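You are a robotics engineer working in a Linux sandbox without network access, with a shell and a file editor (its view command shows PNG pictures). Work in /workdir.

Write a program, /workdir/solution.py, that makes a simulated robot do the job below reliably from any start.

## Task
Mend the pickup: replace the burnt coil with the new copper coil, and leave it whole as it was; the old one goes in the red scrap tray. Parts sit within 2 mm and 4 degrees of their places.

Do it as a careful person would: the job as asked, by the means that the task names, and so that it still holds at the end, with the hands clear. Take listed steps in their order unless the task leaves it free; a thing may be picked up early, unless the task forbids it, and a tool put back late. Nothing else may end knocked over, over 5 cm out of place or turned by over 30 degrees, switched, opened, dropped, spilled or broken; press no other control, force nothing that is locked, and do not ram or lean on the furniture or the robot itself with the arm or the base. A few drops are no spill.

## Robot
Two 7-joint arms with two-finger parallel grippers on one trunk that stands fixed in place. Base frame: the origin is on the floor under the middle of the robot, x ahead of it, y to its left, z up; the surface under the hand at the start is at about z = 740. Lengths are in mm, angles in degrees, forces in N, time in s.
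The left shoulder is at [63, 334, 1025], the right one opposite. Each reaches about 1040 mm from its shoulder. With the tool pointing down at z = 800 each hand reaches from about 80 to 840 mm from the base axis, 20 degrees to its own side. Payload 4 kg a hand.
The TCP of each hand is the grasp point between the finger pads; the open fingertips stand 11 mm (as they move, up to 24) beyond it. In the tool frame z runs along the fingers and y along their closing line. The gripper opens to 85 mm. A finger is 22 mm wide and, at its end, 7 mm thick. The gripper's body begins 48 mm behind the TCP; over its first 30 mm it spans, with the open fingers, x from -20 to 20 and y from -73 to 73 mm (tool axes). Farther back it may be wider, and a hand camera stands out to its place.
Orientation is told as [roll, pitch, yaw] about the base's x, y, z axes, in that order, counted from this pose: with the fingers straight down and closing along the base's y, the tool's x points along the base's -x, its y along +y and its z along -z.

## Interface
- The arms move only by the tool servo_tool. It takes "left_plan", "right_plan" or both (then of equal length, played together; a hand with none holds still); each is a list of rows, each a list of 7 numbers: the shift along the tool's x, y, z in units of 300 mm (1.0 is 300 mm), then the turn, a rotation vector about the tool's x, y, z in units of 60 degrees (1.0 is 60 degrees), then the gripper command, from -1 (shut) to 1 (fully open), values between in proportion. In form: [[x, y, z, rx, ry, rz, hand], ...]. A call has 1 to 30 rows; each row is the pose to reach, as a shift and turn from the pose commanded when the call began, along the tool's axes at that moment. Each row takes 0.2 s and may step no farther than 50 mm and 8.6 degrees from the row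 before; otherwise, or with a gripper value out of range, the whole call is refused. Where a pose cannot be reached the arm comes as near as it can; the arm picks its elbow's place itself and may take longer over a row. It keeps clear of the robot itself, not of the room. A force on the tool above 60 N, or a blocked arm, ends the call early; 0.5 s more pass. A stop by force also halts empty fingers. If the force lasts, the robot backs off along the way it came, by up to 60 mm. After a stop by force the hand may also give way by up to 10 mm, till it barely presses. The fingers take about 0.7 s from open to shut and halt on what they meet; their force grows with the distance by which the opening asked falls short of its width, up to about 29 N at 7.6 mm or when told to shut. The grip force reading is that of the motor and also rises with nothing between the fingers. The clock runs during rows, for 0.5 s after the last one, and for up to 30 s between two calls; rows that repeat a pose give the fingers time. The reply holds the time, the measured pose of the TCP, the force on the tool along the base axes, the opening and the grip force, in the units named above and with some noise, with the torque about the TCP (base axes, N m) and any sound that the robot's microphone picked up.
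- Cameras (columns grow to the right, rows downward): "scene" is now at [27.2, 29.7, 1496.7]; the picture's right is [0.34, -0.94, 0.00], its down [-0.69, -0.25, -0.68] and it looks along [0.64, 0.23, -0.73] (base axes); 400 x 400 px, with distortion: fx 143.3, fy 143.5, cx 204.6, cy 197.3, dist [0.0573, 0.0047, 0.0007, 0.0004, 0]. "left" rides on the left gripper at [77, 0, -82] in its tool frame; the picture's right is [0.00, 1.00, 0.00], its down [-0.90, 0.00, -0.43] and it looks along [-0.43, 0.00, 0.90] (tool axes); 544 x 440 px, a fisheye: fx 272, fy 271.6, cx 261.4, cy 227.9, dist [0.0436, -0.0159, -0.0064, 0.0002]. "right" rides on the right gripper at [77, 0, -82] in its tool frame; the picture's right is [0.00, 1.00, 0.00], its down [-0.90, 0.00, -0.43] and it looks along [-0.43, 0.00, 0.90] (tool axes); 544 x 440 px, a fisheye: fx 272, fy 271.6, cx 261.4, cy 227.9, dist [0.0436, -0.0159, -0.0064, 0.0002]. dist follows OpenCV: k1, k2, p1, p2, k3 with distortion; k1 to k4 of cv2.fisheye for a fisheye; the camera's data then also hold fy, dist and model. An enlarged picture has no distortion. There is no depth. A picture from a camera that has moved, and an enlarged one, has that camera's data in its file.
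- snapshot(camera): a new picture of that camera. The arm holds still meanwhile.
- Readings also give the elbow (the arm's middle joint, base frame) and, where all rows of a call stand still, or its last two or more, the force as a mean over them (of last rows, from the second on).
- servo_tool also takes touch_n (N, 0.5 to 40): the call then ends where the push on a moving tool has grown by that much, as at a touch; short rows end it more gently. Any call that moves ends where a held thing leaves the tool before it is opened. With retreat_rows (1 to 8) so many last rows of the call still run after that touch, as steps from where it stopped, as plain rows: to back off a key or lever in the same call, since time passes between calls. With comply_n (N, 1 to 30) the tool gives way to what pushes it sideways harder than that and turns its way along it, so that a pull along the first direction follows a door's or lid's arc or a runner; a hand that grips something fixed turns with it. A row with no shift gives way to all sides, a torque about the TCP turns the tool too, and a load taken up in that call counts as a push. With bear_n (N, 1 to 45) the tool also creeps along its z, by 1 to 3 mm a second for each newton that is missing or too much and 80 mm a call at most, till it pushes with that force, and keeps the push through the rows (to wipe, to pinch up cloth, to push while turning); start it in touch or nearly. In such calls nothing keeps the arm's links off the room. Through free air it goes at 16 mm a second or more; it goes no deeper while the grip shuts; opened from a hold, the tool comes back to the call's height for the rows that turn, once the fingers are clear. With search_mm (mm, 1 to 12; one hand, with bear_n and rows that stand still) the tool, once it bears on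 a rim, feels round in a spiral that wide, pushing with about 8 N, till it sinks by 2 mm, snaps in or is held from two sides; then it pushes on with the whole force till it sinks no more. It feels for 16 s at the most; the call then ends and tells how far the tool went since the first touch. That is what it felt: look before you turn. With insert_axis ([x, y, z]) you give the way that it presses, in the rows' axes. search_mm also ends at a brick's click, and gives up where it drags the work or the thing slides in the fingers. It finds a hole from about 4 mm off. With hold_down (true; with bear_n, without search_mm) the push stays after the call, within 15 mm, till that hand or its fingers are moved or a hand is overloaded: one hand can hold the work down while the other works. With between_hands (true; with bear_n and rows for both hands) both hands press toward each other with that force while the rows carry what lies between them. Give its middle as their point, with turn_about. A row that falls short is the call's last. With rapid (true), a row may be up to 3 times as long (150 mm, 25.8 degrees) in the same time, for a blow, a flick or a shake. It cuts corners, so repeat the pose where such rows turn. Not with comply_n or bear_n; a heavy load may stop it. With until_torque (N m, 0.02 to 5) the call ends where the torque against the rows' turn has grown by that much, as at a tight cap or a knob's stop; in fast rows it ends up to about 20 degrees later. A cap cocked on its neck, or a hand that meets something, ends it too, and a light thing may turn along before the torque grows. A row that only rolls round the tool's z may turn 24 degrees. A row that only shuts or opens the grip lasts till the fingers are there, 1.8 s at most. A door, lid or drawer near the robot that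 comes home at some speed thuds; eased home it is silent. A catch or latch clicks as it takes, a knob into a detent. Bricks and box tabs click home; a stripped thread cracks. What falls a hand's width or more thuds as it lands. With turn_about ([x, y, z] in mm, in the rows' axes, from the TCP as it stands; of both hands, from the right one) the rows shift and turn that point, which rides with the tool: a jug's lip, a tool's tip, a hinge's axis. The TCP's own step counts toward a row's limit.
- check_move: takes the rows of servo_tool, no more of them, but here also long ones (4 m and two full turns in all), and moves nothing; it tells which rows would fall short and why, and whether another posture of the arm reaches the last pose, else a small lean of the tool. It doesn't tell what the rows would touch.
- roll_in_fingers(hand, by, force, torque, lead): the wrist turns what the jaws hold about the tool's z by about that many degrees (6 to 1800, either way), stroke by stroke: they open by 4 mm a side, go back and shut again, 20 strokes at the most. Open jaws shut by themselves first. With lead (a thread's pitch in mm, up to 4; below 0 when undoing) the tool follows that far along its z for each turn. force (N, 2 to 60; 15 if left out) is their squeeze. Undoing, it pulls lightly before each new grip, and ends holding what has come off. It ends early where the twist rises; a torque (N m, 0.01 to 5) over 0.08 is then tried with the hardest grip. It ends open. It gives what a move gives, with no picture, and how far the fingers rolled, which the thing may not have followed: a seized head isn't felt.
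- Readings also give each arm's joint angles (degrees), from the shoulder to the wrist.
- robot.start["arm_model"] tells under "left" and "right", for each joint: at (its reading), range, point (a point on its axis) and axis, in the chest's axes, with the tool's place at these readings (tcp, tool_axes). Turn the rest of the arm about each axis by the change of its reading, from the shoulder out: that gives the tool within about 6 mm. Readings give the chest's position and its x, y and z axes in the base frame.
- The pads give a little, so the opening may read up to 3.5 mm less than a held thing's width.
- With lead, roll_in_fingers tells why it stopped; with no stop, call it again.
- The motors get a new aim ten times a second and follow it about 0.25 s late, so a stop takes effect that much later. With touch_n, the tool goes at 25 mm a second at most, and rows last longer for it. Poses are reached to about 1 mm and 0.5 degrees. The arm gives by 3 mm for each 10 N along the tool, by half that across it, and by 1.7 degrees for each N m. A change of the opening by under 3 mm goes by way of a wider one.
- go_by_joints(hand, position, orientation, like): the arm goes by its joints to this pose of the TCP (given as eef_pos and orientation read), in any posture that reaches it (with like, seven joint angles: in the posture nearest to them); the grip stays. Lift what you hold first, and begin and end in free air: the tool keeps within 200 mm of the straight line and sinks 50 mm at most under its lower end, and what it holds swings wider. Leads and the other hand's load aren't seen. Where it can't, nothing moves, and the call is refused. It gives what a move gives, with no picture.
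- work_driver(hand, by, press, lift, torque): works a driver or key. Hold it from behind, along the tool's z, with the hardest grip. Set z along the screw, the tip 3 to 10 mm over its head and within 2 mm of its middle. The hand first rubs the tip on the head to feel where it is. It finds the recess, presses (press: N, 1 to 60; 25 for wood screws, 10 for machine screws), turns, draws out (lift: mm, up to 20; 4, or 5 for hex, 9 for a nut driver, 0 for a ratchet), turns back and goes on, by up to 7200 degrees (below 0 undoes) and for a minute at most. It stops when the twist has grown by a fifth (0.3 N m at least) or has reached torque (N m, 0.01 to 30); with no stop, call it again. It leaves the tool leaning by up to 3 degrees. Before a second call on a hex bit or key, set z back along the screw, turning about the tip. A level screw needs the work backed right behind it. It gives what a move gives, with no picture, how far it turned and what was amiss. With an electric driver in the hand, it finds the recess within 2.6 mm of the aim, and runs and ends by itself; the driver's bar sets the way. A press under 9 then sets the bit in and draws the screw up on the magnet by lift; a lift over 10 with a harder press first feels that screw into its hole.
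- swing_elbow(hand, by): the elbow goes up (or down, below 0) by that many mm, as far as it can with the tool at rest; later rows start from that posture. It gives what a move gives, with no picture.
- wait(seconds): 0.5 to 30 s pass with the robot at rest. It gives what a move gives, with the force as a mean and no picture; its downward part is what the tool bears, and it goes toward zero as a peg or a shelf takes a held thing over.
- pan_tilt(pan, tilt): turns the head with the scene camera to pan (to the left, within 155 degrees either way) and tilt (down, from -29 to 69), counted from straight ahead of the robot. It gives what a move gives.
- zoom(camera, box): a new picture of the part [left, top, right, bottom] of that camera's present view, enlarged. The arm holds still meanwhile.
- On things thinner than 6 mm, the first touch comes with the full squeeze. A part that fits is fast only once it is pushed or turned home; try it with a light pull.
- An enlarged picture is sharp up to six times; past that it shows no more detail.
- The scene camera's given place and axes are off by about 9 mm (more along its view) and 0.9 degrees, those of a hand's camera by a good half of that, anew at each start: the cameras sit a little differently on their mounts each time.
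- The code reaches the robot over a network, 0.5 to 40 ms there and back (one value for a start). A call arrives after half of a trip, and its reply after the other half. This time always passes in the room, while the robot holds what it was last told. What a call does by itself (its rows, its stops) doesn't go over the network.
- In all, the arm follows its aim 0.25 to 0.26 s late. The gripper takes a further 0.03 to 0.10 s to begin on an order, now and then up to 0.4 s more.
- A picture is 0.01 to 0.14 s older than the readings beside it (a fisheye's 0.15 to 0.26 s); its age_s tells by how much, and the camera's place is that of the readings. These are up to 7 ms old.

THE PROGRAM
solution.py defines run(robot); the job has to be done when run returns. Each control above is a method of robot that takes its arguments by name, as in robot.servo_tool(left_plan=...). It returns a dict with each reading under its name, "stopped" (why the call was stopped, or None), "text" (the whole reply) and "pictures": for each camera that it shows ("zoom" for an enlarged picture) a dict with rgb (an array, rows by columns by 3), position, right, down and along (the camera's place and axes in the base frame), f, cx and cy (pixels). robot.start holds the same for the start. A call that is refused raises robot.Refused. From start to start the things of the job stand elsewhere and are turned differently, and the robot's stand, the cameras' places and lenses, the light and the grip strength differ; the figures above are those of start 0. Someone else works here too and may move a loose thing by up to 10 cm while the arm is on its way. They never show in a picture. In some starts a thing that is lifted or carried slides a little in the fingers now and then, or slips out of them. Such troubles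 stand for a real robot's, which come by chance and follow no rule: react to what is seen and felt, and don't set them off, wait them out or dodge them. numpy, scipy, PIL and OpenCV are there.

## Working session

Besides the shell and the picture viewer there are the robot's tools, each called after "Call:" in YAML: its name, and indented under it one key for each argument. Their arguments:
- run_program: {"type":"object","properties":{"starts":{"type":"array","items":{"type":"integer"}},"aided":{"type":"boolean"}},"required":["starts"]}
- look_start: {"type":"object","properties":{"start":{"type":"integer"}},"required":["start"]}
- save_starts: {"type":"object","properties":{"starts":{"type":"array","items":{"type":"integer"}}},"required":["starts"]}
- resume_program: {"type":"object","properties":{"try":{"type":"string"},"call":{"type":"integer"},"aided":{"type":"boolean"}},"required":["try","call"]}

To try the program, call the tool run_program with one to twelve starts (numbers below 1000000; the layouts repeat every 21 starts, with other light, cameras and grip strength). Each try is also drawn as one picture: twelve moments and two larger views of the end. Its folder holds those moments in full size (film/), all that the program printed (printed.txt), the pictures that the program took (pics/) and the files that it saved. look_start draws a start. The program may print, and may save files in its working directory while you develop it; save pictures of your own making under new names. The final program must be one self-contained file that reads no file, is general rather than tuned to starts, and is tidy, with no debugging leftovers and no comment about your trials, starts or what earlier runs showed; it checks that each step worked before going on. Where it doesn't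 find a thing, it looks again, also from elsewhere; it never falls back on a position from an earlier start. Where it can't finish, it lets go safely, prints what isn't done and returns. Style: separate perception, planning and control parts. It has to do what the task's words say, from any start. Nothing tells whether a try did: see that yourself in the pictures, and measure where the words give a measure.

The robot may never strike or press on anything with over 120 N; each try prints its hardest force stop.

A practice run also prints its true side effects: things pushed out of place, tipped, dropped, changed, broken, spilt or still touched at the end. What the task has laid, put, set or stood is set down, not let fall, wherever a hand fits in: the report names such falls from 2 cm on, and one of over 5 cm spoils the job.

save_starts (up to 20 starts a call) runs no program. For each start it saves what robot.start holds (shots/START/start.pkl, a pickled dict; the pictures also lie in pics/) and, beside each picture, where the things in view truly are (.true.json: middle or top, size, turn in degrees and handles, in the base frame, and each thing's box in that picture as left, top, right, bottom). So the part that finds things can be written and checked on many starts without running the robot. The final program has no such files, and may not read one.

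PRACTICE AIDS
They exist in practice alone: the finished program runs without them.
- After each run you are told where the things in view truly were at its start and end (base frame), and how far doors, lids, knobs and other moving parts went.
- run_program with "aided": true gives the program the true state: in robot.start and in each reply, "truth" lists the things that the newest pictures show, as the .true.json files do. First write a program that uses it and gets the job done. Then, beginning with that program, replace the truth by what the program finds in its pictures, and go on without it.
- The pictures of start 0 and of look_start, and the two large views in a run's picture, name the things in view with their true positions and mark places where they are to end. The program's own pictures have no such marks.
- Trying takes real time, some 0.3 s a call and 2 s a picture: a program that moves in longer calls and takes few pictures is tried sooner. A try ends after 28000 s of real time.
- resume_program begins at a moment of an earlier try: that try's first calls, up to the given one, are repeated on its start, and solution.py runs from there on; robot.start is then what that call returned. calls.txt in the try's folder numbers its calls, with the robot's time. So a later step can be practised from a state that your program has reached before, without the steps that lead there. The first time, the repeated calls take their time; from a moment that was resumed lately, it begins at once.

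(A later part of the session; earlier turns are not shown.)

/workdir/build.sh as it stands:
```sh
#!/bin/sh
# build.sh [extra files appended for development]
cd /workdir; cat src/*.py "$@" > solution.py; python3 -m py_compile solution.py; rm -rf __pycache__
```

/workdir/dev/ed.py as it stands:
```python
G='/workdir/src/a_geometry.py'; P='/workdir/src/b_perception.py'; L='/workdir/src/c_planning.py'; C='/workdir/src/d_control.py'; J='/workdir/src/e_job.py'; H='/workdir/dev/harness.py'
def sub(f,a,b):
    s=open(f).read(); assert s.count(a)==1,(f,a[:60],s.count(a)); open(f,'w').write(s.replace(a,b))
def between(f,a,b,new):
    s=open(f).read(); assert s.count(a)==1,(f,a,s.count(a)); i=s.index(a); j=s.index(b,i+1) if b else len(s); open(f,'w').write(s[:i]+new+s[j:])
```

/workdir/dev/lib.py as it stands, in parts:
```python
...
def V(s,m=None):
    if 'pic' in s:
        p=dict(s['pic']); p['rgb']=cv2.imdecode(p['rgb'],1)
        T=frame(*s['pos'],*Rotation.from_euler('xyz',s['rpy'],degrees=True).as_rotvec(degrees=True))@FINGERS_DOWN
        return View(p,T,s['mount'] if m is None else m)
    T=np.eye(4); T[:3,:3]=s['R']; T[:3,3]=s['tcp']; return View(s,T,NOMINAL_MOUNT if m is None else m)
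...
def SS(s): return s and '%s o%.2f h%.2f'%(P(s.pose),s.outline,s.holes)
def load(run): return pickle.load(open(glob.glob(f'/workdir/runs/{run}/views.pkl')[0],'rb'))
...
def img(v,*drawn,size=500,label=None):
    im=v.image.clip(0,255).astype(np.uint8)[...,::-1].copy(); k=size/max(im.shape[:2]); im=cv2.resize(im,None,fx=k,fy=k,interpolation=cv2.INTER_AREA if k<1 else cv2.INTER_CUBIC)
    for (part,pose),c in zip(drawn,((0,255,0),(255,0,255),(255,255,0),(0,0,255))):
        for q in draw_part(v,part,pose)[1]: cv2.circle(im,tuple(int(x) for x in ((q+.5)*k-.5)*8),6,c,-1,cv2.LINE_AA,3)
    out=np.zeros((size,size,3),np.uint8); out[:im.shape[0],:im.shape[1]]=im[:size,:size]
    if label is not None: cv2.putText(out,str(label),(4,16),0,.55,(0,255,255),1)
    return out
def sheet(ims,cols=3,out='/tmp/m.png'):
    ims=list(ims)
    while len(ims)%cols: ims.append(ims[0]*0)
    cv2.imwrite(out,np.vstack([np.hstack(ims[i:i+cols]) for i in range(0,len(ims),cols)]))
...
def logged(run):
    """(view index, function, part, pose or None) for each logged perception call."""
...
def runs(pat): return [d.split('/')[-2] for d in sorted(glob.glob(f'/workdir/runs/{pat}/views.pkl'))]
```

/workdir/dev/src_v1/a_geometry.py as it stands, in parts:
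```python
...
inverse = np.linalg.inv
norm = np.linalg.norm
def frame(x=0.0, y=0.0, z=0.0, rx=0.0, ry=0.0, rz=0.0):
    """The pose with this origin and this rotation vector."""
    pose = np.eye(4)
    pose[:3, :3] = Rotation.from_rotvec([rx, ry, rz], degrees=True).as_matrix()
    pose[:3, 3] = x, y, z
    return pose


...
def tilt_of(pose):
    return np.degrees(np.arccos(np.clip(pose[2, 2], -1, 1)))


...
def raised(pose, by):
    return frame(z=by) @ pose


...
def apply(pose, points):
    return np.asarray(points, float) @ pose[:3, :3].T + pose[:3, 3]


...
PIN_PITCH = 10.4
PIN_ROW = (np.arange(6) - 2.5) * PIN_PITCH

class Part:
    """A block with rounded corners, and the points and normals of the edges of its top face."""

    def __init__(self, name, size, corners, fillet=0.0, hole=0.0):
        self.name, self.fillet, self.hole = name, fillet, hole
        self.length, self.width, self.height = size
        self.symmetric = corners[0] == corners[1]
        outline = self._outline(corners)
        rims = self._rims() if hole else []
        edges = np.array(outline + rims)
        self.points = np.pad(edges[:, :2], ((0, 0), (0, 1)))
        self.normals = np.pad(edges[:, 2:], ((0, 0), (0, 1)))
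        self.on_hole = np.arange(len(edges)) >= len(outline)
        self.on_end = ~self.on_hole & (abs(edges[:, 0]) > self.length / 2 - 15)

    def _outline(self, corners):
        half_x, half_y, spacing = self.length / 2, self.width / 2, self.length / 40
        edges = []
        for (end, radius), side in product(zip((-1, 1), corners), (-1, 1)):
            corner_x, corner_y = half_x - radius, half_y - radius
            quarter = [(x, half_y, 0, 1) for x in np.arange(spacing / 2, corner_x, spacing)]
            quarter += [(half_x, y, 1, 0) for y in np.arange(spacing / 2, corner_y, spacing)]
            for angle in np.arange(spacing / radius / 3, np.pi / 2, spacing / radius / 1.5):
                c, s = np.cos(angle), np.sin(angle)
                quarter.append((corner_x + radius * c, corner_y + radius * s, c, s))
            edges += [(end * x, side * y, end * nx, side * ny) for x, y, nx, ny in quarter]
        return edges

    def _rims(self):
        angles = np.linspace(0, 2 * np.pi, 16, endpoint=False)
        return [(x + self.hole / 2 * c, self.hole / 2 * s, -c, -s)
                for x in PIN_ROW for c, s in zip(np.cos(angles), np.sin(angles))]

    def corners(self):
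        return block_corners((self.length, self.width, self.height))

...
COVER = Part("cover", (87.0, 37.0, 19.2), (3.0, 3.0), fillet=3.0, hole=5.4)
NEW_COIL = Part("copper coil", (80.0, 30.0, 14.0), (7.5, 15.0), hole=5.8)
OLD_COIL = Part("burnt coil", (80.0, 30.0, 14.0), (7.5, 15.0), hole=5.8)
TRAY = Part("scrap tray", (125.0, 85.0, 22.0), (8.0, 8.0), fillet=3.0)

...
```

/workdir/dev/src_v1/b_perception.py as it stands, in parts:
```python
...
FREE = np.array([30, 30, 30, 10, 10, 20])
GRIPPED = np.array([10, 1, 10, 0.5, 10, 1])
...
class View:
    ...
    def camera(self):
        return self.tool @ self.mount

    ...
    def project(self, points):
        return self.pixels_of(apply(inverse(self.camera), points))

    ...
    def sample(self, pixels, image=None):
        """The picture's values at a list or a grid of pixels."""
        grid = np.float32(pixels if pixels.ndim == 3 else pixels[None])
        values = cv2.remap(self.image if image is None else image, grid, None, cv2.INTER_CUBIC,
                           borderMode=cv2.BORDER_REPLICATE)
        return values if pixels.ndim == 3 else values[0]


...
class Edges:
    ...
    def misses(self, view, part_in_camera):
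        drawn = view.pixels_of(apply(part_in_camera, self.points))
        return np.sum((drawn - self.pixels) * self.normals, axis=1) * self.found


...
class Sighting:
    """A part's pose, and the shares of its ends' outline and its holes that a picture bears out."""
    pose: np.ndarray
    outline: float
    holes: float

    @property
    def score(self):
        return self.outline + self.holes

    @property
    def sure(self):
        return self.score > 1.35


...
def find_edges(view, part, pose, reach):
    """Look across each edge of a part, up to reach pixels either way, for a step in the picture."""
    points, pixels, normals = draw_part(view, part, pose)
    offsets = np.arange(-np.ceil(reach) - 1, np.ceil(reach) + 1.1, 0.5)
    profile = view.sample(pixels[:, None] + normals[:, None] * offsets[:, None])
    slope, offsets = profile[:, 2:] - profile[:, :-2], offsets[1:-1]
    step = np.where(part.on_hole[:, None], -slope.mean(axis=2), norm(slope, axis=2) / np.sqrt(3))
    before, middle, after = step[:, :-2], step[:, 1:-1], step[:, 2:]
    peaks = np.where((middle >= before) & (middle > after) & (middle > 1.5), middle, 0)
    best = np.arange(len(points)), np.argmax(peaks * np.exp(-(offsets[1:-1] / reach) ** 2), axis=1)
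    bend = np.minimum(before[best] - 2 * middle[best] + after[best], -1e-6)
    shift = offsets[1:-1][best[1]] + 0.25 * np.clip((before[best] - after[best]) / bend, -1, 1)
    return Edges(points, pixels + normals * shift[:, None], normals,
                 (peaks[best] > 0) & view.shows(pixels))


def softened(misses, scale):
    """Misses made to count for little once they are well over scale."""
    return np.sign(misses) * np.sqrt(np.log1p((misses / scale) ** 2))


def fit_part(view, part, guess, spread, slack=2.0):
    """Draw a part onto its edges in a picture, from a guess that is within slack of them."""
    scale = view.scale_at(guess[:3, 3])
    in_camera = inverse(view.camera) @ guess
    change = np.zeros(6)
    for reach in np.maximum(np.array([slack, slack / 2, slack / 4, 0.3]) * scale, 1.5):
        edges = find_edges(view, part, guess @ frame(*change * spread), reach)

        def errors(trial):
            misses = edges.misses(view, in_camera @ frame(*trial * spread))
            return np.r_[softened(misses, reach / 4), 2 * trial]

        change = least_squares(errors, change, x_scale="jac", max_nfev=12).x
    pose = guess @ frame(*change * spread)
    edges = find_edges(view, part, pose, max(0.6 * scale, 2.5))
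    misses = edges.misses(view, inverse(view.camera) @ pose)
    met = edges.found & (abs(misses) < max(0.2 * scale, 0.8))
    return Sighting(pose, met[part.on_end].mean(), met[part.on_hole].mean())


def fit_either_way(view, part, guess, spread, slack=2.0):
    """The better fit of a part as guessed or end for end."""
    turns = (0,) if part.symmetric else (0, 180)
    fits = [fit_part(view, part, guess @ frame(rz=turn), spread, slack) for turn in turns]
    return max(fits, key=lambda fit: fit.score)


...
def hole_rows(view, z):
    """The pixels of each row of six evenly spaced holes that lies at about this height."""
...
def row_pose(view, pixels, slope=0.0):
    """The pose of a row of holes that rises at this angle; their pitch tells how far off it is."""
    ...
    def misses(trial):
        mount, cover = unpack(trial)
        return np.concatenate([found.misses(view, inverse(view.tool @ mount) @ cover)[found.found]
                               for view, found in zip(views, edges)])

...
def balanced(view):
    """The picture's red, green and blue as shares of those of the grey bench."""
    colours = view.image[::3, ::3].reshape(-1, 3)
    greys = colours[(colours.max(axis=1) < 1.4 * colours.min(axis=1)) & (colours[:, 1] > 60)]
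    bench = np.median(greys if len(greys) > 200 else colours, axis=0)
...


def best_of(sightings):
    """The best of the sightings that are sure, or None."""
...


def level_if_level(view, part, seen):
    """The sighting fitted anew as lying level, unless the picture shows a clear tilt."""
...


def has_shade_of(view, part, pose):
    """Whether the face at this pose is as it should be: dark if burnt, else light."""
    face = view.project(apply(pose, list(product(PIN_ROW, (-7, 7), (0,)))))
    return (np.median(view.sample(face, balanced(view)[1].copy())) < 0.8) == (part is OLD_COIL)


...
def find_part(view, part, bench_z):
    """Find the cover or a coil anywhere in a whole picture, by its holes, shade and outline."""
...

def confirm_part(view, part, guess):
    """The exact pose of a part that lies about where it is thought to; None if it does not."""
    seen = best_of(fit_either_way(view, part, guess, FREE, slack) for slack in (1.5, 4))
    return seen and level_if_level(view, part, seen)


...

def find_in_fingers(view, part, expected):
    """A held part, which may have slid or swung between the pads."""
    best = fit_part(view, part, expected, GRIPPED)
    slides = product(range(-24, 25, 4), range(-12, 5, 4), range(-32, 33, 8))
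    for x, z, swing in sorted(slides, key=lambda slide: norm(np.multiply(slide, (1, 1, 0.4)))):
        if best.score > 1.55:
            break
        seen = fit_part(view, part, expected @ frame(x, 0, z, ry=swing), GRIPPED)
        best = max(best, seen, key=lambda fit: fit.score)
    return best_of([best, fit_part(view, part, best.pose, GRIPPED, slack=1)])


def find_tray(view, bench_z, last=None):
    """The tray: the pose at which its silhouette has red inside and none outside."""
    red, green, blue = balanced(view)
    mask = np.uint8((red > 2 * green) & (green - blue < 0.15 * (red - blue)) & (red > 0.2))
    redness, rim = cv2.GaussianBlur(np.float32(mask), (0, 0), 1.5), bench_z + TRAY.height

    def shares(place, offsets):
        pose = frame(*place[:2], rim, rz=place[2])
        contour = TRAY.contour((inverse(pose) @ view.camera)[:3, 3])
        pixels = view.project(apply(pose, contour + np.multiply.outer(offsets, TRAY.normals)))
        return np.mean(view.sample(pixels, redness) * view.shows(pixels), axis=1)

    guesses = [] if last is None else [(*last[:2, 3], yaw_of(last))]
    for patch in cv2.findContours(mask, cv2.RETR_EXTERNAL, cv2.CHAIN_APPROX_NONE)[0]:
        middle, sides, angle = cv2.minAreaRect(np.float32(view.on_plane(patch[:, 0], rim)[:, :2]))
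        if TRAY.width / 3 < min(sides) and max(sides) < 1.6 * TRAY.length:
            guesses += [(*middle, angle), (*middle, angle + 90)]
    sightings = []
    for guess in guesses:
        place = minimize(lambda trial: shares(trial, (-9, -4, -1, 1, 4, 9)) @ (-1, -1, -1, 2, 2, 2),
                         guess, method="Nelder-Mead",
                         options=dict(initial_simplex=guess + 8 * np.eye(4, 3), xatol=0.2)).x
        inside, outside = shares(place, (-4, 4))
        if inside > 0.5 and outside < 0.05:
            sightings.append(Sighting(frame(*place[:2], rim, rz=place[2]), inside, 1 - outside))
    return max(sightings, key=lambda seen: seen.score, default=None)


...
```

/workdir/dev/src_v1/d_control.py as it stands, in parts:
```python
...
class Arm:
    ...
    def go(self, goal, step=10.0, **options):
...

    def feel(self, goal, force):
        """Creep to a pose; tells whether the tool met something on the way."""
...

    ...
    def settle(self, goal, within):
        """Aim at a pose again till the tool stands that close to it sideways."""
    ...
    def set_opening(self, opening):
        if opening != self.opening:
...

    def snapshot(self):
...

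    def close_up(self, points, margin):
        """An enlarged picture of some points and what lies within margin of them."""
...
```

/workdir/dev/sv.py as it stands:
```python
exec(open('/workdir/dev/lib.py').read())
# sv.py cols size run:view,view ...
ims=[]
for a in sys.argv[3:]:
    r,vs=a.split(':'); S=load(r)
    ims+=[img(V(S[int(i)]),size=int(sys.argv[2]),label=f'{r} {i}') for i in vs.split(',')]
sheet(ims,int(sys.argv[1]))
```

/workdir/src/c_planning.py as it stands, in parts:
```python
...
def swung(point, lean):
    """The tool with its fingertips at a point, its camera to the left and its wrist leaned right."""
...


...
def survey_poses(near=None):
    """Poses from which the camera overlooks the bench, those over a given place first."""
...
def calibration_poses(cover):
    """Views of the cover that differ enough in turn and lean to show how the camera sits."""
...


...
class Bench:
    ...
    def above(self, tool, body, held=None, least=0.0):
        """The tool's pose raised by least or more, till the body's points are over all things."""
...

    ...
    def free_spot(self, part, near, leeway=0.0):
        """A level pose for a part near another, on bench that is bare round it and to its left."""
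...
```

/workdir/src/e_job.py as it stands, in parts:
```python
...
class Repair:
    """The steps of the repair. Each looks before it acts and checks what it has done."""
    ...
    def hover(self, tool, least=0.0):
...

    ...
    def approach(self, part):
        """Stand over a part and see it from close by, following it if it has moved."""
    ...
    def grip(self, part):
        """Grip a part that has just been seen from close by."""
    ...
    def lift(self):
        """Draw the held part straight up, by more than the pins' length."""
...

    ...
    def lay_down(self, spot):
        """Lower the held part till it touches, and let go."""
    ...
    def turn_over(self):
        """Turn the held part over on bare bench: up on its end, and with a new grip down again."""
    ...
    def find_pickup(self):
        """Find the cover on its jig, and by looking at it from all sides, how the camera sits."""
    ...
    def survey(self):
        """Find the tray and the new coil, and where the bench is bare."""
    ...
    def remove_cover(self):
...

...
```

View /tmp/m.png

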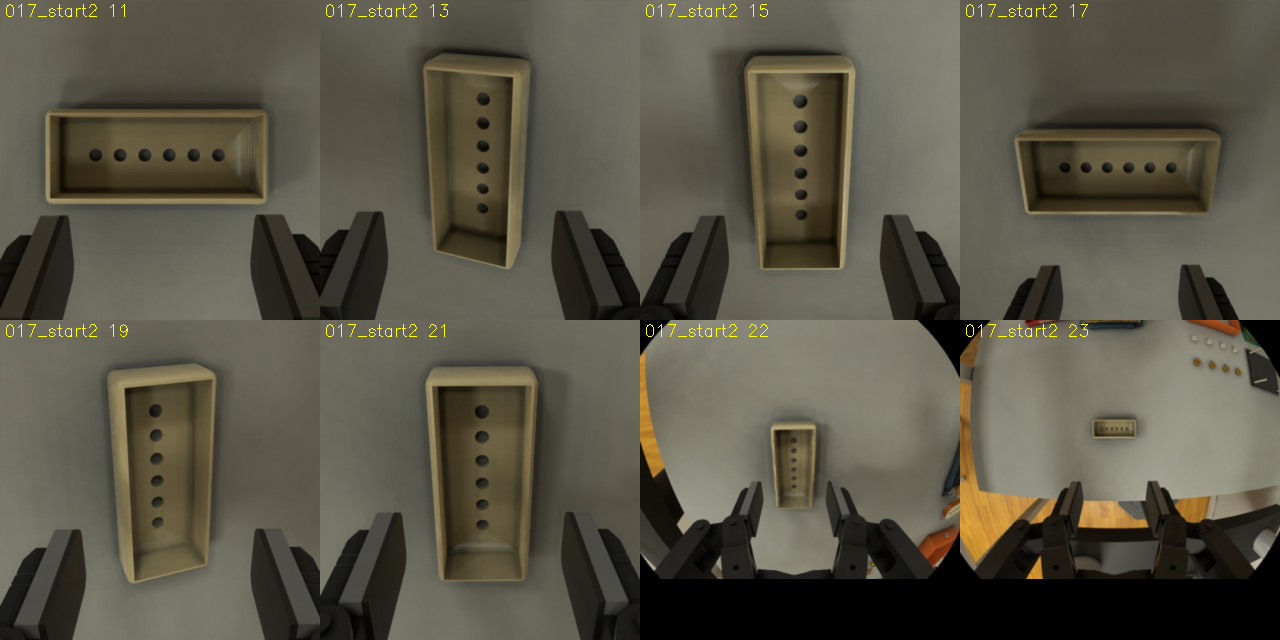

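```bash
cd /workdir && cat > dev/stage2.py <<'EOF'

# ---- practice scene: coils upturned and on edge, photographed ----
def _shots(r, part, p):
    for pose in calibration_poses(p)[2:]:
        r.arm.go(pose, step=25); r.arm.close_up(apply(p, part.corners()), 15); r.arm.snapshot()
    for pose in survey_poses(p)[:3]:
        r.arm.go(pose, step=25); r.arm.snapshot()
def _on_edge(r, part):
    r.approach(part); r.grip(part); r.lift()
    spot = r.bench.free_spot(part, frame(480, 200, 0), 100)
    r.hover(spot @ inverse(r.in_hand)); r.lay_down(spot); r.arm.set_opening(85)
    at = lambda h: (*spot[:2, 3], r.bench.z + h)
    sw = lambda p, l: swung(p, l) @ frame(z=10)
    r.arm.go(sw(at(40), 0)); r.arm.go(sw(at(30), 55)); r.arm.settle(sw(at(28), 55), .5); r.arm.feel(sw(at(9), 55), 5); r.arm.set_opening(0)
    r.arm.go(sw(at(40), 55)); r.arm.go(sw(at(40), -28)); r.arm.feel(sw(at(5), -28), 3); r.arm.set_opening(85); r.arm.go(sw(at(60), -28)); r.arm.go(sw(at(60), 0))
    return spot
def _run(robot):
    r = Repair(robot); r.find_pickup(); r.survey()
    part = NEW_COIL if robot.start['left_eef_pos'][0] * 10 % 2 < 1 or True else OLD_COIL
    r.approach(part); r.grip(part); r.lift(); r.turn_over()
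    _shots(r, part, r.bench.places[part])
    _shots(r, part, raised(_on_edge(r, part), 16))
    r.remove_cover()
    _shots(r, OLD_COIL, raised(_on_edge(r, OLD_COIL), 16))
EOF
./build.sh dev/harness.py dev/stage2.py
```

```text
(no output)
```

Call:
run_program:
  starts: [2]
  aided: true

```text
start 2: the program ran to its end; ended at 339 s after 180 calls; force stops 0; side effects: none; picture: runs/018_start2/film.png
truly, at the start (base frame, mm): copper coil middle [767.0, 144.0, 747.0], turned -165.0 degrees; pickup cover middle [705.0, 250.0, 780.0], turned -90.0 degrees; scrap top [765.0, 400.0, 744.0], turned -90.0 degrees; steel rule middle [520.0, 640.0, 940.0], turned 8.0 degrees; beaker of water middle [360.0, 670.0, 995.0], turned 0.0 degrees; masking tape middle [580.0, 730.0, 952.0], turned 0.0 degrees; tremolo spring middle [478.0, 755.0, 944.0], turned 75.0 degrees; tremolo spring middle [460.0, 770.0, 944.0], turned 60.0 degrees; glass cleaning dish middle [370.0, 780.0, 958.0], turned 0.0 degrees; brass thumb nut middle [610.0, -32.0, 745.0], turned -90.0 degrees; brass thumb nut middle [610.0, 11.0, 745.0], turned -90.0 degrees; brass thumb nut middle [610.0, -75.0, 745.0], turned -90.0 degrees; spare potentiometer middle [562.0, 840.0, 955.0], turned 0.0 degrees; brass thumb nut middle [610.0, 54.0, 745.0], turned -90.0 degrees; red scrap tray middle [765.0, 400.0, 751.0], turned -90.0 degrees; sanding block middle [480.0, 860.0, 955.0], turned 30.0 degrees
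truly, at the end (base frame, mm): copper coil middle [467.0, 252.0, 755.0], turned 0.0 degrees; pickup cover middle [602.0, 252.0, 749.0], turned -90.0 degrees; burnt coil middle [363.0, 300.0, 755.0], turned -1.0 degrees; scrap top [765.0, 400.0, 744.0], turned -90.0 degrees; red scrap tray middle [765.0, 400.0, 751.0], turned -90.0 degrees; brass thumb nut middle [610.0, 54.0, 745.0], turned -90.0 degrees; spacer middle [675.0, 54.0, 745.0], turned -90.0 degrees; steel rule middle [520.0, 640.0, 940.0], turned 8.0 degrees; brass thumb nut middle [610.0, 11.0, 745.0], turned -90.0 degrees; spacer middle [675.0, 11.0, 745.0], turned -90.0 degrees; pickup leaflet middle [965.0, 280.0, 873.0], turned -89.0 degrees; brass thumb nut middle [610.0, -32.0, 745.0], turned -90.0 degrees; spacer middle [675.0, -32.0, 745.0], turned -90.0 degrees; pedal base middle [640.0, -200.0, 768.0], turned -90.0 degrees; pedal shell middle [785.0, -14.0, 760.0], turned -93.0 degrees; masking tape middle [580.0, 730.0, 952.0], turned 0.0 degrees
```

```bash
cd /workdir && grep "view\|^ > " runs/018_start2/log.txt | sed 's/ *#[0-9]* //; s/ view /:/; s/snapshot/s/; s/zoom/z/' | tr '\n' ' '; python3 dev/sv.py 4 320 '018_start2:8,11,13,22,25,27,33,34,43,45,51,52'
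```

```text
 > find_pickup s:0 z:1 z:2 z:3 z:4 z:5 z:6  > survey s:7  > approach copper coil z:8  > grip copper coil  > lift z:9  > turn_over z:10 z:11 s:12 z:13 s:14 z:15 s:16 z:17 s:18 s:19 s:20 s:21  > approach copper coil z:22 s:23 z:24  > grip copper coil  > lift z:25  > lay_down [466.0 252.0 753.8 | 0.0 0.0 0.0] z:26 z:27 s:28 z:29 s:30 z:31 s:32 z:33 s:34 s:35 s:36 s:37  > remove_cover z:38 z:39 s:40 z:41  > approach burnt coil z:42  > grip burnt coil  > lift z:43  > lay_down [362.0 300.0 753.8 | 0.0 0.0 0.0] z:44 z:45 s:46 z:47 s:48 z:49 s:50 z:51 s:52 s:53 s:54 s:55 
```

View /tmp/m.png

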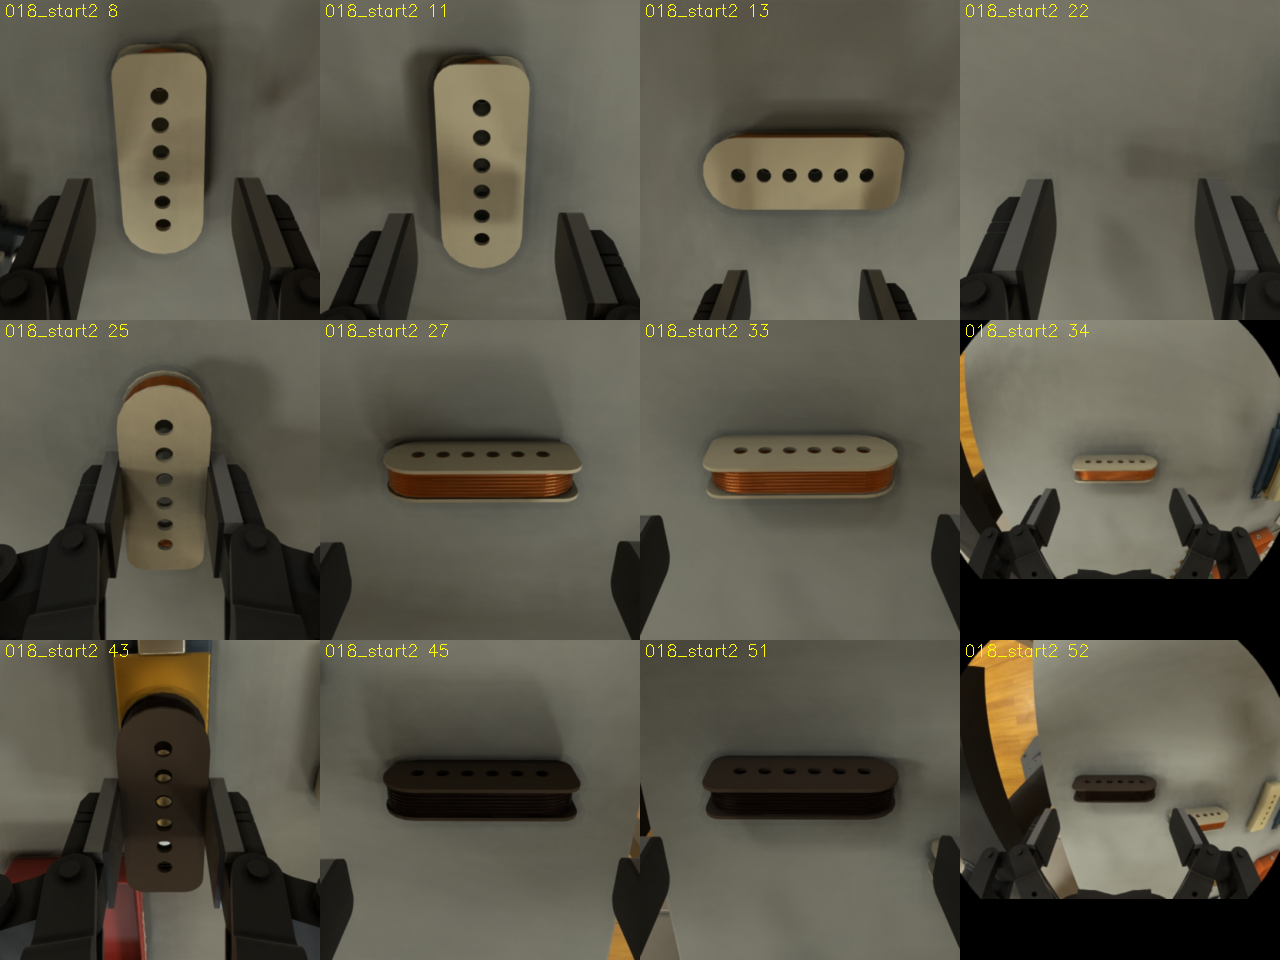

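```bash
cd /workdir && grep "truth copper" runs/018_start2/log.txt | awk '{print $NF}' | uniq | tr '\n' ' '; cat > /tmp/t.py <<'EOF'
exec(open('/workdir/dev/lib.py').read())
S=load('017_start2'); vs=[V(S[i]) for i in (11,13,15,17,19,21)]
def mk(l,w,d,h=5.4):
    p=Part('u',(l,w,19.2),(0.5,0.5),hole=h); p.points[p.on_hole,2]=-d; return p
x=np.array([450,244.5,758.8,90,83,33,17.2])
for reach in (6,4,3,2):
    p=mk(*x[4:]); pose=frame(*x[:3],rz=x[3]); E=[find_edges(v,p,pose,reach) for v in vs]
    def err(t):
        out=[]
        for v,e in zip(vs,E):
            pts=p.points.copy(); pts[~p.on_hole,:2]*=t[4:6]/x[4:6]; pts[p.on_hole,2]=-t[6]; e.points=pts
            out.append(e.misses(v,inverse(v.camera)@frame(*t[:3],rz=t[3])))
        return np.concatenate(out)
    t=least_squares(lambda t:softened(err(t),reach/4),x).x; print(t,np.median(abs(err(t)))); x=t
p=mk(*x[4:]); pose=frame(*x[:3],rz=x[3])
sheet([img(v,(p,pose),size=560) for v in (vs[0],vs[2])],2)
for i in range(11,27):
    v=V(S[i]); face=v.project(apply(pose,list(product(PIN_ROW,(-7,7),(-x[6],)))))
    print(i,SS(fit_part(v,p,pose,FREE)),'| as cover',SS(find_part(v,COVER,739.6)),SS(confirm_part(v,COVER,pose)),'old',SS(find_part(v,OLD_COIL,739.6)),'shade %.2f'%np.median(v.sample(face,balanced(v)[1].copy())),len(hole_rows(v,770)))
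EOF
python3 /tmp/t.py
```

```text
0 1 0 90 180 97 90 [450.34 244.56 758.99  90.16  82.13  32.05  17.08] 0.5665147385308338
[450.32 244.57 758.96  90.2   82.06  31.92  17.04] 0.433105141597969
[450.31 244.57 758.95  90.2   82.04  31.92  17.02] 0.4311020864899163
[450.31 244.57 758.94  90.21  82.04  31.92  17.02] 0.42480192514360204
11 [450.58 244.56 758.89  -0.48   0.13  90.13] o0.84 h1.00 | as cover None None old None shade 0.74 1
12 [450.78 245.19 757.46  -0.97   0.59  90.16] o0.92 h0.99 | as cover None None old None shade 0.69 1
13 [449.08 242.66 763.77   0.68   2.76  89.54] o0.64 h0.83 | as cover None None old None shade 0.75 1
14 [451.07 244.81 757.73  -0.39  -0.01  90.14] o0.95 h1.00 | as cover None None old None shade 0.64 1
15 [450.62 243.67 762.34   1.47   1.87  90.33] o0.73 h0.91 | as cover None None old None shade 0.73 1
16 [450.36 244.81 758.09  -0.14  -0.17  90.12] o0.95 h1.00 | as cover None None old None shade 0.65 1
17 [450.33 244.29 759.22   0.05   0.1   90.18] o0.92 h1.00 | as cover None None old None shade 0.70 1
18 [450.46 244.61 758.78  -0.07   0.24  90.17] o0.88 h1.00 | as cover None None old None shade 0.59 1
19 [450.34 244.78 758.72  -0.42   0.14  90.14] o0.86 h1.00 | as cover None None old None shade 0.78 1
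20 [448.88 246.97 763.62   0.68  -2.5   90.84] o0.84 h0.86 | as cover None None old None shade 0.71 1
21 [450.81 245.83 762.06   1.39  -1.62  90.03] o0.75 h0.90 | as cover None None old None shade 0.74 1
22 [450.   244.52 757.73   0.16   0.09  89.92] o0.91 h0.91 | as cover None None old None shade 0.65 1
23 [450.83 245.33 750.91  -3.46   1.41  90.08] o1.00 h0.99 | as cover None [452.36 245.13 735.11  -0.    -0.    90.09] o0.97 h0.80 old None shade 0.71 1
24 [451.08 243.67 754.34  -0.25   0.28  90.06] o0.84 h1.00 | as cover None [450.85 241.74 748.65   0.72 -11.46  90.19] o0.70 h0.89 old None shade 0.75 3
25 [452.92 243.39 761.91  -4.21  -0.91  89.08] o0.52 h0.81 | as cover None None old None shade 0.65 1
26 [454.72 245.33 774.27  -2.84  -6.29  88.33] o0.72 h0.82 | as cover None None old [451.42 244.22 739.49  26.99  -2.53 -89.57] o0.69 h0.93 shade 0.67 1
```

View /tmp/m.png

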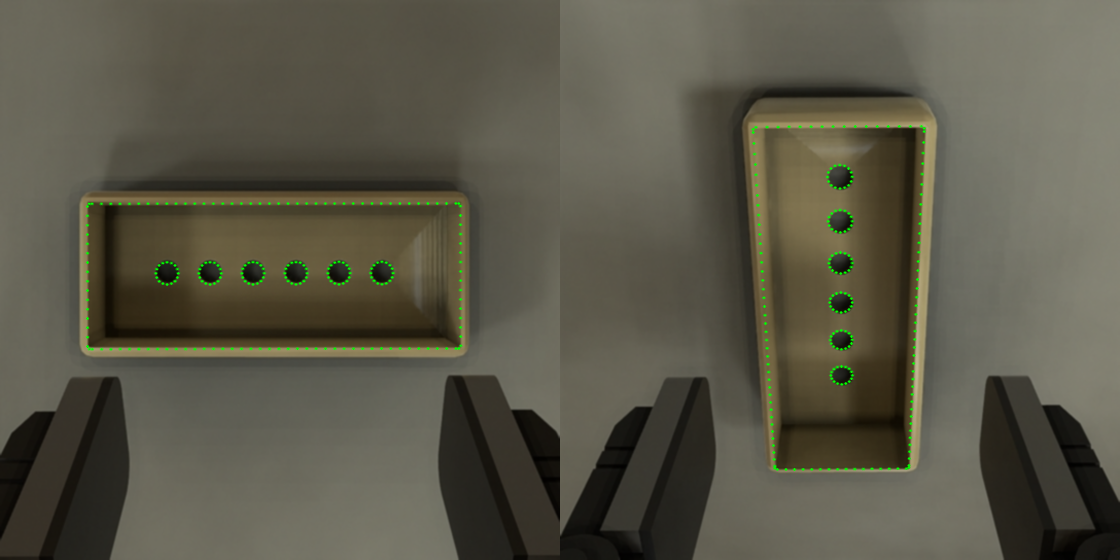

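```bash
cd /workdir && cat > /tmp/e.py <<'EOF'
exec(open('/workdir/dev/ed.py').read())
between(G,'class Part:','    def _outline(','''class Part:
    """A block with rounded corners, and the points and normals of the edges seen from above.

    shade is the range of its brightness beside the holes, as a share of the bench's. A block with
    a wall is hollow and open at the top; its holes lie in its floor.
    """

    def __init__(self, name, size, corners, shade=(0.8, 9.0), fillet=0.0, hole=0.0, wall=0.0):
        self.name, self.shade, self.fillet, self.hole, self.wall = name, shade, fillet, hole, wall
        self.length, self.width, self.height = size
        self.symmetric = corners[0] == corners[1]
        self.hole_depth = self.height - wall if wall else 0.0
        outline = self._outline(corners)
        edges = np.array(outline + (self._rims() if hole else []))
        self.on_hole = np.arange(len(edges)) >= len(outline)
        self.on_end = ~self.on_hole & (abs(edges[:, 0]) > self.length / 2 - 15)
        self.dark_within = self.on_hole | bool(wall)
        self.points = np.column_stack([edges[:, :2], -self.hole_depth * self.on_hole])
        self.normals = np.pad(edges[:, 2:], ((0, 0), (0, 1)))

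''')
sub(G,'''        half_x, half_y, spacing = self.length / 2, self.width / 2, self.length / 40
        edges = []''','''        half_x, half_y = self.length / 2 - self.wall, self.width / 2 - self.wall
        spacing, edges = self.length / 40, []''')
sub(G,'self.hole / 2 * s, -c, -s)','self.hole / 2 * s, c, s)')
sub(G,'''OLD_COIL = Part("burnt coil", (80.0, 30.0, 14.0), (7.5, 15.0), hole=5.8)''','''OLD_COIL = Part("burnt coil", (80.0, 30.0, 14.0), (7.5, 15.0), shade=(0.0, 0.8), hole=5.8)''')
sub(G,'''NEW_COIL = Part(''','''UPTURNED_COVER = Part("cover", (87.0, 37.0, 19.2), (0.5, 0.5), (0.3, 1.1), hole=5.4, wall=2.5)
NEW_COIL = Part(''')
sub(P,'''    step = np.where(part.on_hole[:, None], -slope.mean(axis=2), norm(slope, axis=2) / np.sqrt(3))''','''    step = np.where(part.dark_within[:, None], slope.mean(axis=2), norm(slope, axis=2) / np.sqrt(3))''')
sub(P,'''    pose: np.ndarray
    outline: float''','''    part: Part
    pose: np.ndarray
    outline: float''')
sub(P,'return Sighting(pose, met','return Sighting(part, pose, met')
sub(P,'''            sightings.append(Sighting(frame(*place[:2], rim, rz=place[2]), inside, 1 - outside))''','''            pose = frame(*place[:2], rim, rz=place[2])
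            sightings.append(Sighting(TRAY, pose, inside, 1 - outside))''')
between(P,'def has_shade_of(','def confirm_part(','''def has_shade_of(view, part, row):
    """Whether the face round a row of holes at this pose is as dark or light as the part's."""
    face = view.project(apply(row, list(product(PIN_ROW, (-7, 7), (0,)))))
    darkest, lightest = part.shade
    return darkest <= np.median(view.sample(face, balanced(view)[1].copy())) < lightest


def fit_to_row(view, part, row):
    """A part's best fit to a row of holes: lying level, or else tilted or on edge."""
    tilts = [*product((0, -15, 15, -30, 30), (0, -20, 20, -40, 40)),
             *product((0,), (-90, 90, -60, 60, -75, 75))]
    fits = []
    for slope, roll in tilts:
        guess = row_pose(view, row, slope) @ frame(rx=roll) @ frame(z=part.hole_depth)
        fits.append(fit_either_way(view, part, guess, FREE))
        if fits[-1].score > 1.6:
            break
    return max(fits, key=lambda fit: fit.score)


def find_part(view, part, bench_z):
    """Find the cover or a coil anywhere in a whole picture, by its holes, shade and outline."""
    rival = NEW_COIL if part is COVER else COVER
    sightings = []
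    for row in hole_rows(view, bench_z + 30):
        guess = row_pose(view, row)
        if -40 < guess[2, 3] - bench_z < 100 and has_shade_of(view, part, guess):
            as_rival = fit_either_way(view, rival, guess, FREE)
            if as_rival.score < 1.7:
                seen = fit_to_row(view, part, row)
                if seen.score > as_rival.score:
                    sightings.append(seen)
    seen = best_of(sightings)
    return seen and level_if_level(view, part, seen)


''')
between(P,'def find_in_fingers(','def find_tray(','''def find_in_fingers(view, part, expected):
    """A held part, which may have slid or swung between the pads."""
    slides = product(range(-12, 13, 4), range(-12, 5, 4), range(-32, 33, 8))
    for x, z, swing in sorted(slides, key=lambda slide: norm(np.multiply(slide, (1, 1, 0.4)))):
        rough = fit_part(view, part, expected @ frame(x, 0, z, ry=swing), GRIPPED)
        if rough.holes > 0.5:
            holes_along = [rough.pose @ frame(x=holes * PIN_PITCH) for holes in (-1, 0, 1)]
            seen = best_of(fit_part(view, part, guess, GRIPPED, slack=1) for guess in holes_along)
            if seen:
                return seen
    return None


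''')
EOF
python3 /tmp/e.py; cat > /tmp/t.py <<'EOF'
exec(open('/workdir/dev/lib.py').read())
S=load('017_start2'); pose=frame(450.3,244.6,758.9,rz=90.2)
for i in range(11,27):
    v=V(S[i]); t=time.time()
    print(i,SS(confirm_part(v,UPTURNED_COVER,pose@frame(1,1,2))),'|',SS(find_part(v,UPTURNED_COVER,739.6)),'%.1f'%(time.time()-t))
S=load('018_start2')
for part,rg in ((NEW_COIL,range(27,38)),(OLD_COIL,range(45,56))):
  for i in rg:
    v=V(S[i]); t=time.time(); print(i,len(hole_rows(v,770)),SS(find_part(v,part,739.6)),'%.1f'%(time.time()-t))
EOF
python3 /tmp/t.py
```

```text
11 [450.68 244.53 758.97  -0.     0.    90.14] o0.88 h1.00 | [450.68 244.53 758.97  -0.     0.    90.14] o0.88 h1.00 0.1
12 [450.89 244.97 757.26  -0.     0.    90.12] o0.98 h0.99 | None 0.1
13 [450.47 244.57 758.48  -0.     0.    90.27] o1.00 h1.00 | [450.47 244.57 758.49   0.    -0.   -89.73] o1.00 h1.00 0.1
14 [451.09 244.73 757.7   -0.     0.    90.15] o0.95 h1.00 | [451.09 244.73 757.7   -0.     0.    90.15] o0.95 h1.00 0.2
15 [449.37 246.49 753.44  -2.57  -3.15  89.79] o0.70 h0.75 | None 0.8
16 [450.38 244.76 758.07  -0.    -0.    90.12] o0.93 h1.00 | None 0.1
17 [450.32 244.26 759.14  -0.     0.    90.15] o0.91 h1.00 | [450.32 244.26 759.15   0.    -0.   -89.85] o0.91 h1.00 0.1
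18 [450.45 244.54 758.67  -0.     0.    90.1 ] o0.86 h1.00 | [450.45 244.54 758.66  -0.     0.    90.1 ] o0.86 h1.00 0.2
19 [450.39 244.83 758.62  -0.    -0.    90.19] o1.00 h1.00 | [450.39 244.83 758.62   0.     0.   -89.81] o1.00 h1.00 0.1
20 [450.43 244.69 757.26   0.     0.    90.08] o0.96 h0.96 | [450.43 244.68 757.25  -0.    -0.   -89.91] o0.96 h0.96 0.1
21 [449.52 242.46 753.24  -2.78   2.96  90.54] o0.66 h0.77 | [449.52 242.45 753.23   2.74  -2.97 -89.45] o0.66 h0.76 0.9
22 [449.99 244.59 757.77   0.     0.    89.96] o0.91 h0.88 | [450.   244.58 757.77   0.     0.    89.96] o0.91 h0.90 0.2
23 [450.82 245.19 750.22  -3.48   1.05  90.06] o1.00 h0.99 | None 0.1
24 [451.05 243.66 753.76  -0.    -0.    89.99] o0.93 h1.00 | [451.04 243.68 753.51  -0.    -0.    90.01] o0.95 h1.00 0.2
25 None | None 0.1
26 [449.3  243.6  748.55  -1.75   3.27  90.55] o0.96 h0.97 | [449.3  243.61 748.59  -1.78   3.26  90.55] o0.96 h0.96 0.2
27 1 None 0.0
28 1 None 0.0
29 0 None 0.0
30 0 None 0.0
31 1 None 1.5
32 1 [466.59 258.49 754.98 -86.83  -0.71  -0.21] o0.96 h0.53 2.0
33 1 None 1.6
34 1 [466.09 258.53 755.4  -87.28  -0.81  -0.45] o0.96 h0.50 2.1
35 0 None 0.0
36 2 None 0.1
37 1 None 0.1
45 1 [362.36 293.14 754.74  89.95   0.09  -1.46] o0.90 h1.00 1.4
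46 2 [362.64 292.93 754.41  90.12   0.3   -1.41] o0.90 h0.93 3.8
47 0 None 0.0
48 0 None 0.0
49 2 None 3.4
50 4 [362.54 306.63 755.71 -86.75  -0.68  -1.08] o0.97 h0.50 4.2
51 2 None 3.3
52 2 None 4.3
53 1 None 0.0
54 1 None 0.0
55 1 None 0.0
```

```bash
cd /workdir && cat > /tmp/t.py <<'EOF'
exec(open('/workdir/dev/lib.py').read())
import copy
A=copy.deepcopy(COVER); A.hole_depth=17; A.points[A.on_hole,2]=-17
def sh(v,row): 
    face=v.project(apply(row,list(product(PIN_ROW,(-7,7),(0,))))); return np.median(v.sample(face,balanced(v)[1].copy()))
def show(tag,v,pose):
    for row in hole_rows(v,770):
        g=row_pose(v,row)
        if norm(g[:2,3]-pose[:2,3])<15:
            print(tag,'sh%.2f'%sh(v,g),*['%s %.2f z%.0f t%.0f e%.1f|'%(n,s.score,s.pose[2,3],tilt_of(s.pose),norm(s.pose[:2,3]-pose[:2,3])) for n,s in [(n,fit_to_row(v,p,row)) for n,p in (('up',COVER),('rim',UPTURNED_COVER),('sil',A))]]); break
S=load('017_start2'); pose=frame(450.3,244.6,758.9,rz=90.2)
for i in range(11,27): show(i,V(S[i]),pose)
for r in runs('016*')[:8]:
    S=load(r)
    for vi,f,part,pose in logged(r):
        if part is COVER and f=='confirm_part' and pose is not None: show(r,V(S[vi]),pose)
EOF
python3 /tmp/t.py
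```

```text
11 sh0.74 up 1.52 z742 t5 e0.4| rim 1.88 z759 t0 e0.3| sil 1.98 z759 t0 e0.4|
12 sh0.69 up 1.83 z744 t8 e1.0| rim 1.95 z757 t1 e0.6| sil 1.91 z758 t2 e0.7|
13 sh0.75 up 1.51 z737 t3 e2.8| rim 2.00 z759 t0 e0.1| sil 1.98 z759 t0 e0.3|
14 sh0.66 up 1.61 z739 t6 e1.6| rim 1.95 z758 t0 e0.7| sil 1.56 z759 t2 e1.0|
15 sh0.72 up 1.36 z738 t7 e2.2| rim 1.44 z753 t4 e2.1| sil 1.53 z755 t4 e1.5|
16 sh0.65 up 1.80 z742 t1 e0.4| rim 1.91 z758 t0 e0.2| sil 1.75 z759 t0 e0.1|
17 sh0.69 up 1.55 z742 t2 e0.3| rim 1.91 z759 t0 e0.3| sil 1.92 z759 t0 e0.3|
18 sh0.59 up 1.45 z743 t16 e0.6| rim 1.86 z759 t1 e0.1| sil 1.83 z759 t1 e0.1|
19 sh0.78 up 1.64 z738 t3 e2.3| rim 2.00 z759 t0 e0.3| sil 2.00 z758 t0 e0.3|
20 sh0.69 up 1.46 z744 t2 e1.9| rim 1.91 z757 t0 e0.2| sil 1.84 z758 t2 e0.7|
21 sh0.73 up 1.24 z742 t16 e0.2| rim 1.41 z754 t6 e1.6| sil 1.98 z759 t0 e0.2|
22 sh0.65 up 1.46 z741 t16 e0.3| rim 1.81 z758 t0 e0.3| sil 1.78 z757 t1 e0.6|
23 sh0.73 up 1.81 z736 t4 e2.0| rim 1.97 z750 t4 e0.8| sil 1.94 z760 t3 e1.0|
24 sh0.77 up 1.60 z748 t12 e2.9| rim 1.93 z753 t1 e1.1| sil 1.74 z759 t2 e1.0|
26 sh0.66 up 1.68 z742 t12 e1.9| rim 1.90 z748 t4 e1.4| sil 1.73 z761 t3 e1.6|
016_start34 sh1.34 up 1.98 z759 t0 e0.0| rim 1.22 z776 t8 e2.4| sil 1.21 z774 t8 e2.6|
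016_start35 sh1.26 up 1.96 z759 t0 e0.0| rim 1.24 z775 t8 e2.3| sil 1.24 z771 t3 e2.5|
016_start36 sh1.22 up 1.95 z759 t0 e0.0| rim 1.20 z774 t7 e2.1| sil 1.28 z772 t2 e1.6|
016_start37 sh1.31 up 2.00 z759 t1 e0.0| rim 1.23 z776 t10 e3.0| sil 1.34 z774 t4 e1.1|
016_start38 sh1.38 up 2.00 z759 t0 e0.0| rim 1.25 z775 t7 e2.0| sil 1.32 z771 t8 e2.7|
016_start39 sh1.28 up 1.98 z759 t0 e0.1| rim 1.23 z773 t6 e1.9| sil 1.24 z771 t3 e2.3|
016_start40 sh1.31 up 1.94 z758 t0 e0.0| rim 1.21 z776 t11 e3.3| sil 1.20 z772 t4 e1.3|
016_start42 sh1.25 up 1.94 z758 t0 e0.1| rim 1.11 z776 t3 e0.9| sil 1.31 z771 t4 e1.4|
```

```bash
cd /workdir && cat > /tmp/e.py <<'EOF'
exec(open('/workdir/dev/ed.py').read())
between(G,'class Part:','    def _outline(','''class Part:
    """A block with rounded corners, and the points and normals of the edges seen from above.

    shade is the range of its brightness beside the holes, as a share of the bench's; sunk is how
    far the holes lie under its top.
    """

    def __init__(self, name, size, corners, fillet=0.0, hole=0.0, shade=(0.8, 9.0), sunk=0.0):
        self.name, self.fillet, self.hole, self.shade, self.sunk = name, fillet, hole, shade, sunk
        self.length, self.width, self.height = size
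        self.symmetric = corners[0] == corners[1]
        outline = self._outline(corners)
        edges = np.array(outline + (self._rims() if hole else []))
        self.on_hole = np.arange(len(edges)) >= len(outline)
        self.on_end = ~self.on_hole & (abs(edges[:, 0]) > self.length / 2 - 15)
        self.points = np.column_stack([edges[:, :2], -sunk * self.on_hole])
        self.normals = np.pad(edges[:, 2:], ((0, 0), (0, 1)))

''')
sub(G,'''        half_x, half_y = self.length / 2 - self.wall, self.width / 2 - self.wall
        spacing, edges = self.length / 40, []''','''        half_x, half_y, spacing = self.length / 2, self.width / 2, self.length / 40
        edges = []''')
between(G,'UPTURNED_COVER = Part(','TRAY = Part','''UPTURNED_COVER = Part("cover", (87.0, 37.0, 19.2), (3.0, 3.0), fillet=3.0, hole=5.4,
                      shade=(0.4, 1.05), sunk=17.0)
NEW_COIL = Part("copper coil", (80.0, 30.0, 14.0), (7.5, 15.0), hole=5.8)
OLD_COIL = Part("burnt coil", (80.0, 30.0, 14.0), (7.5, 15.0), hole=5.8, shade=(0.0, 0.8))
''')
sub(P,'part.dark_within[','part.on_hole[')
sub(P,'part.hole_depth','part.sunk')
EOF
python3 /tmp/e.py; cat > /tmp/t.py <<'EOF'
exec(open('/workdir/dev/lib.py').read())
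import collections
def sh(v,row): 
    face=v.project(apply(row,list(product(PIN_ROW,(-7,7),(0,))))); b=balanced(v); return [np.median(v.sample(face,c.copy())) for c in b]
D=collections.defaultdict(list)
for r in runs('01[0356]*'):
    S=load(r)
    for vi,f,part,pose in logged(r):
        if part is not TRAY and pose is not None: D[part.name,f].append(sh(V(S[vi]),pose))
for k,v in sorted(D.items()): v=np.array(v); print(k,len(v),np.percentile(v[:,1],(0,5,50,95,100)),'r/g',np.percentile(v[:,0]/v[:,1],(0,100)),'b/g',np.percentile(v[:,2]/v[:,1],(0,100)))
S=load('018_start2')
for c,rg in (((466.6,251.6),range(27,38)),((362.5,300),range(45,56))):
  out=[]
  for i in rg:
    v=V(S[i]); s=np.sign(v.camera[1,3]-c[1]); out.append(sh(v,frame(c[0],c[1]+7*s,755,rx=-90*s))[1])
  print(np.array(out))
EOF
python3 /tmp/t.py
```

```text
('burnt coil', 'confirm_part') 42 [0.42 0.43 0.52 0.61 0.72] r/g [1.1  1.21] b/g [0.8  0.89]
('burnt coil', 'find_in_fingers') 83 [0.32 0.34 0.4  0.47 0.49] r/g [1.14 1.22] b/g [0.82 0.92]
('burnt coil', 'find_on_pins') 96 [0.31 0.31 0.41 0.48 0.51] r/g [1.17 1.25] b/g [0.81 0.89]
('burnt coil', 'find_part') 1 [0.43 0.43 0.43 0.43 0.43] r/g [1.2 1.2] b/g [0.87 0.87]
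('copper coil', 'confirm_part') 46 [1.18 1.21 1.32 1.45 1.48] r/g [1.05 1.08] b/g [0.85 0.91]
('copper coil', 'find_in_fingers') 93 [0.93 1.   1.13 1.24 1.33] r/g [1.04 1.1 ] b/g [0.85 0.94]
('copper coil', 'find_on_pins') 78 [1.04 1.08 1.22 1.36 1.47] r/g [1.03 1.09] b/g [0.86 0.93]
('copper coil', 'find_part') 64 [1.04 1.14 1.29 1.42 1.51] r/g [0.96 1.08] b/g [0.83 0.91]
('cover', 'confirm_part') 47 [0.98 1.04 1.24 1.38 1.39] r/g [1.07 1.12] b/g [0.76 0.83]
('cover', 'find_in_fingers') 187 [0.85 0.97 1.17 1.31 1.35] r/g [1.   1.13] b/g [0.77 0.96]
('cover', 'find_on_pins') 122 [0.92 1.04 1.24 1.4  1.42] r/g [1.03 1.11] b/g [0.79 0.9 ]
('cover', 'find_part') 316 [1.04 1.17 1.3  1.41 1.5 ] r/g [1.03 1.12] b/g [0.77 0.85]
[0.71 0.58 1.29 1.08 1.05 0.97 1.01 0.96 0.9  0.53 0.89]
[0.21 0.18 0.13 0.21 0.36 0.35 0.35 0.38 0.54 0.25 0.82]
```

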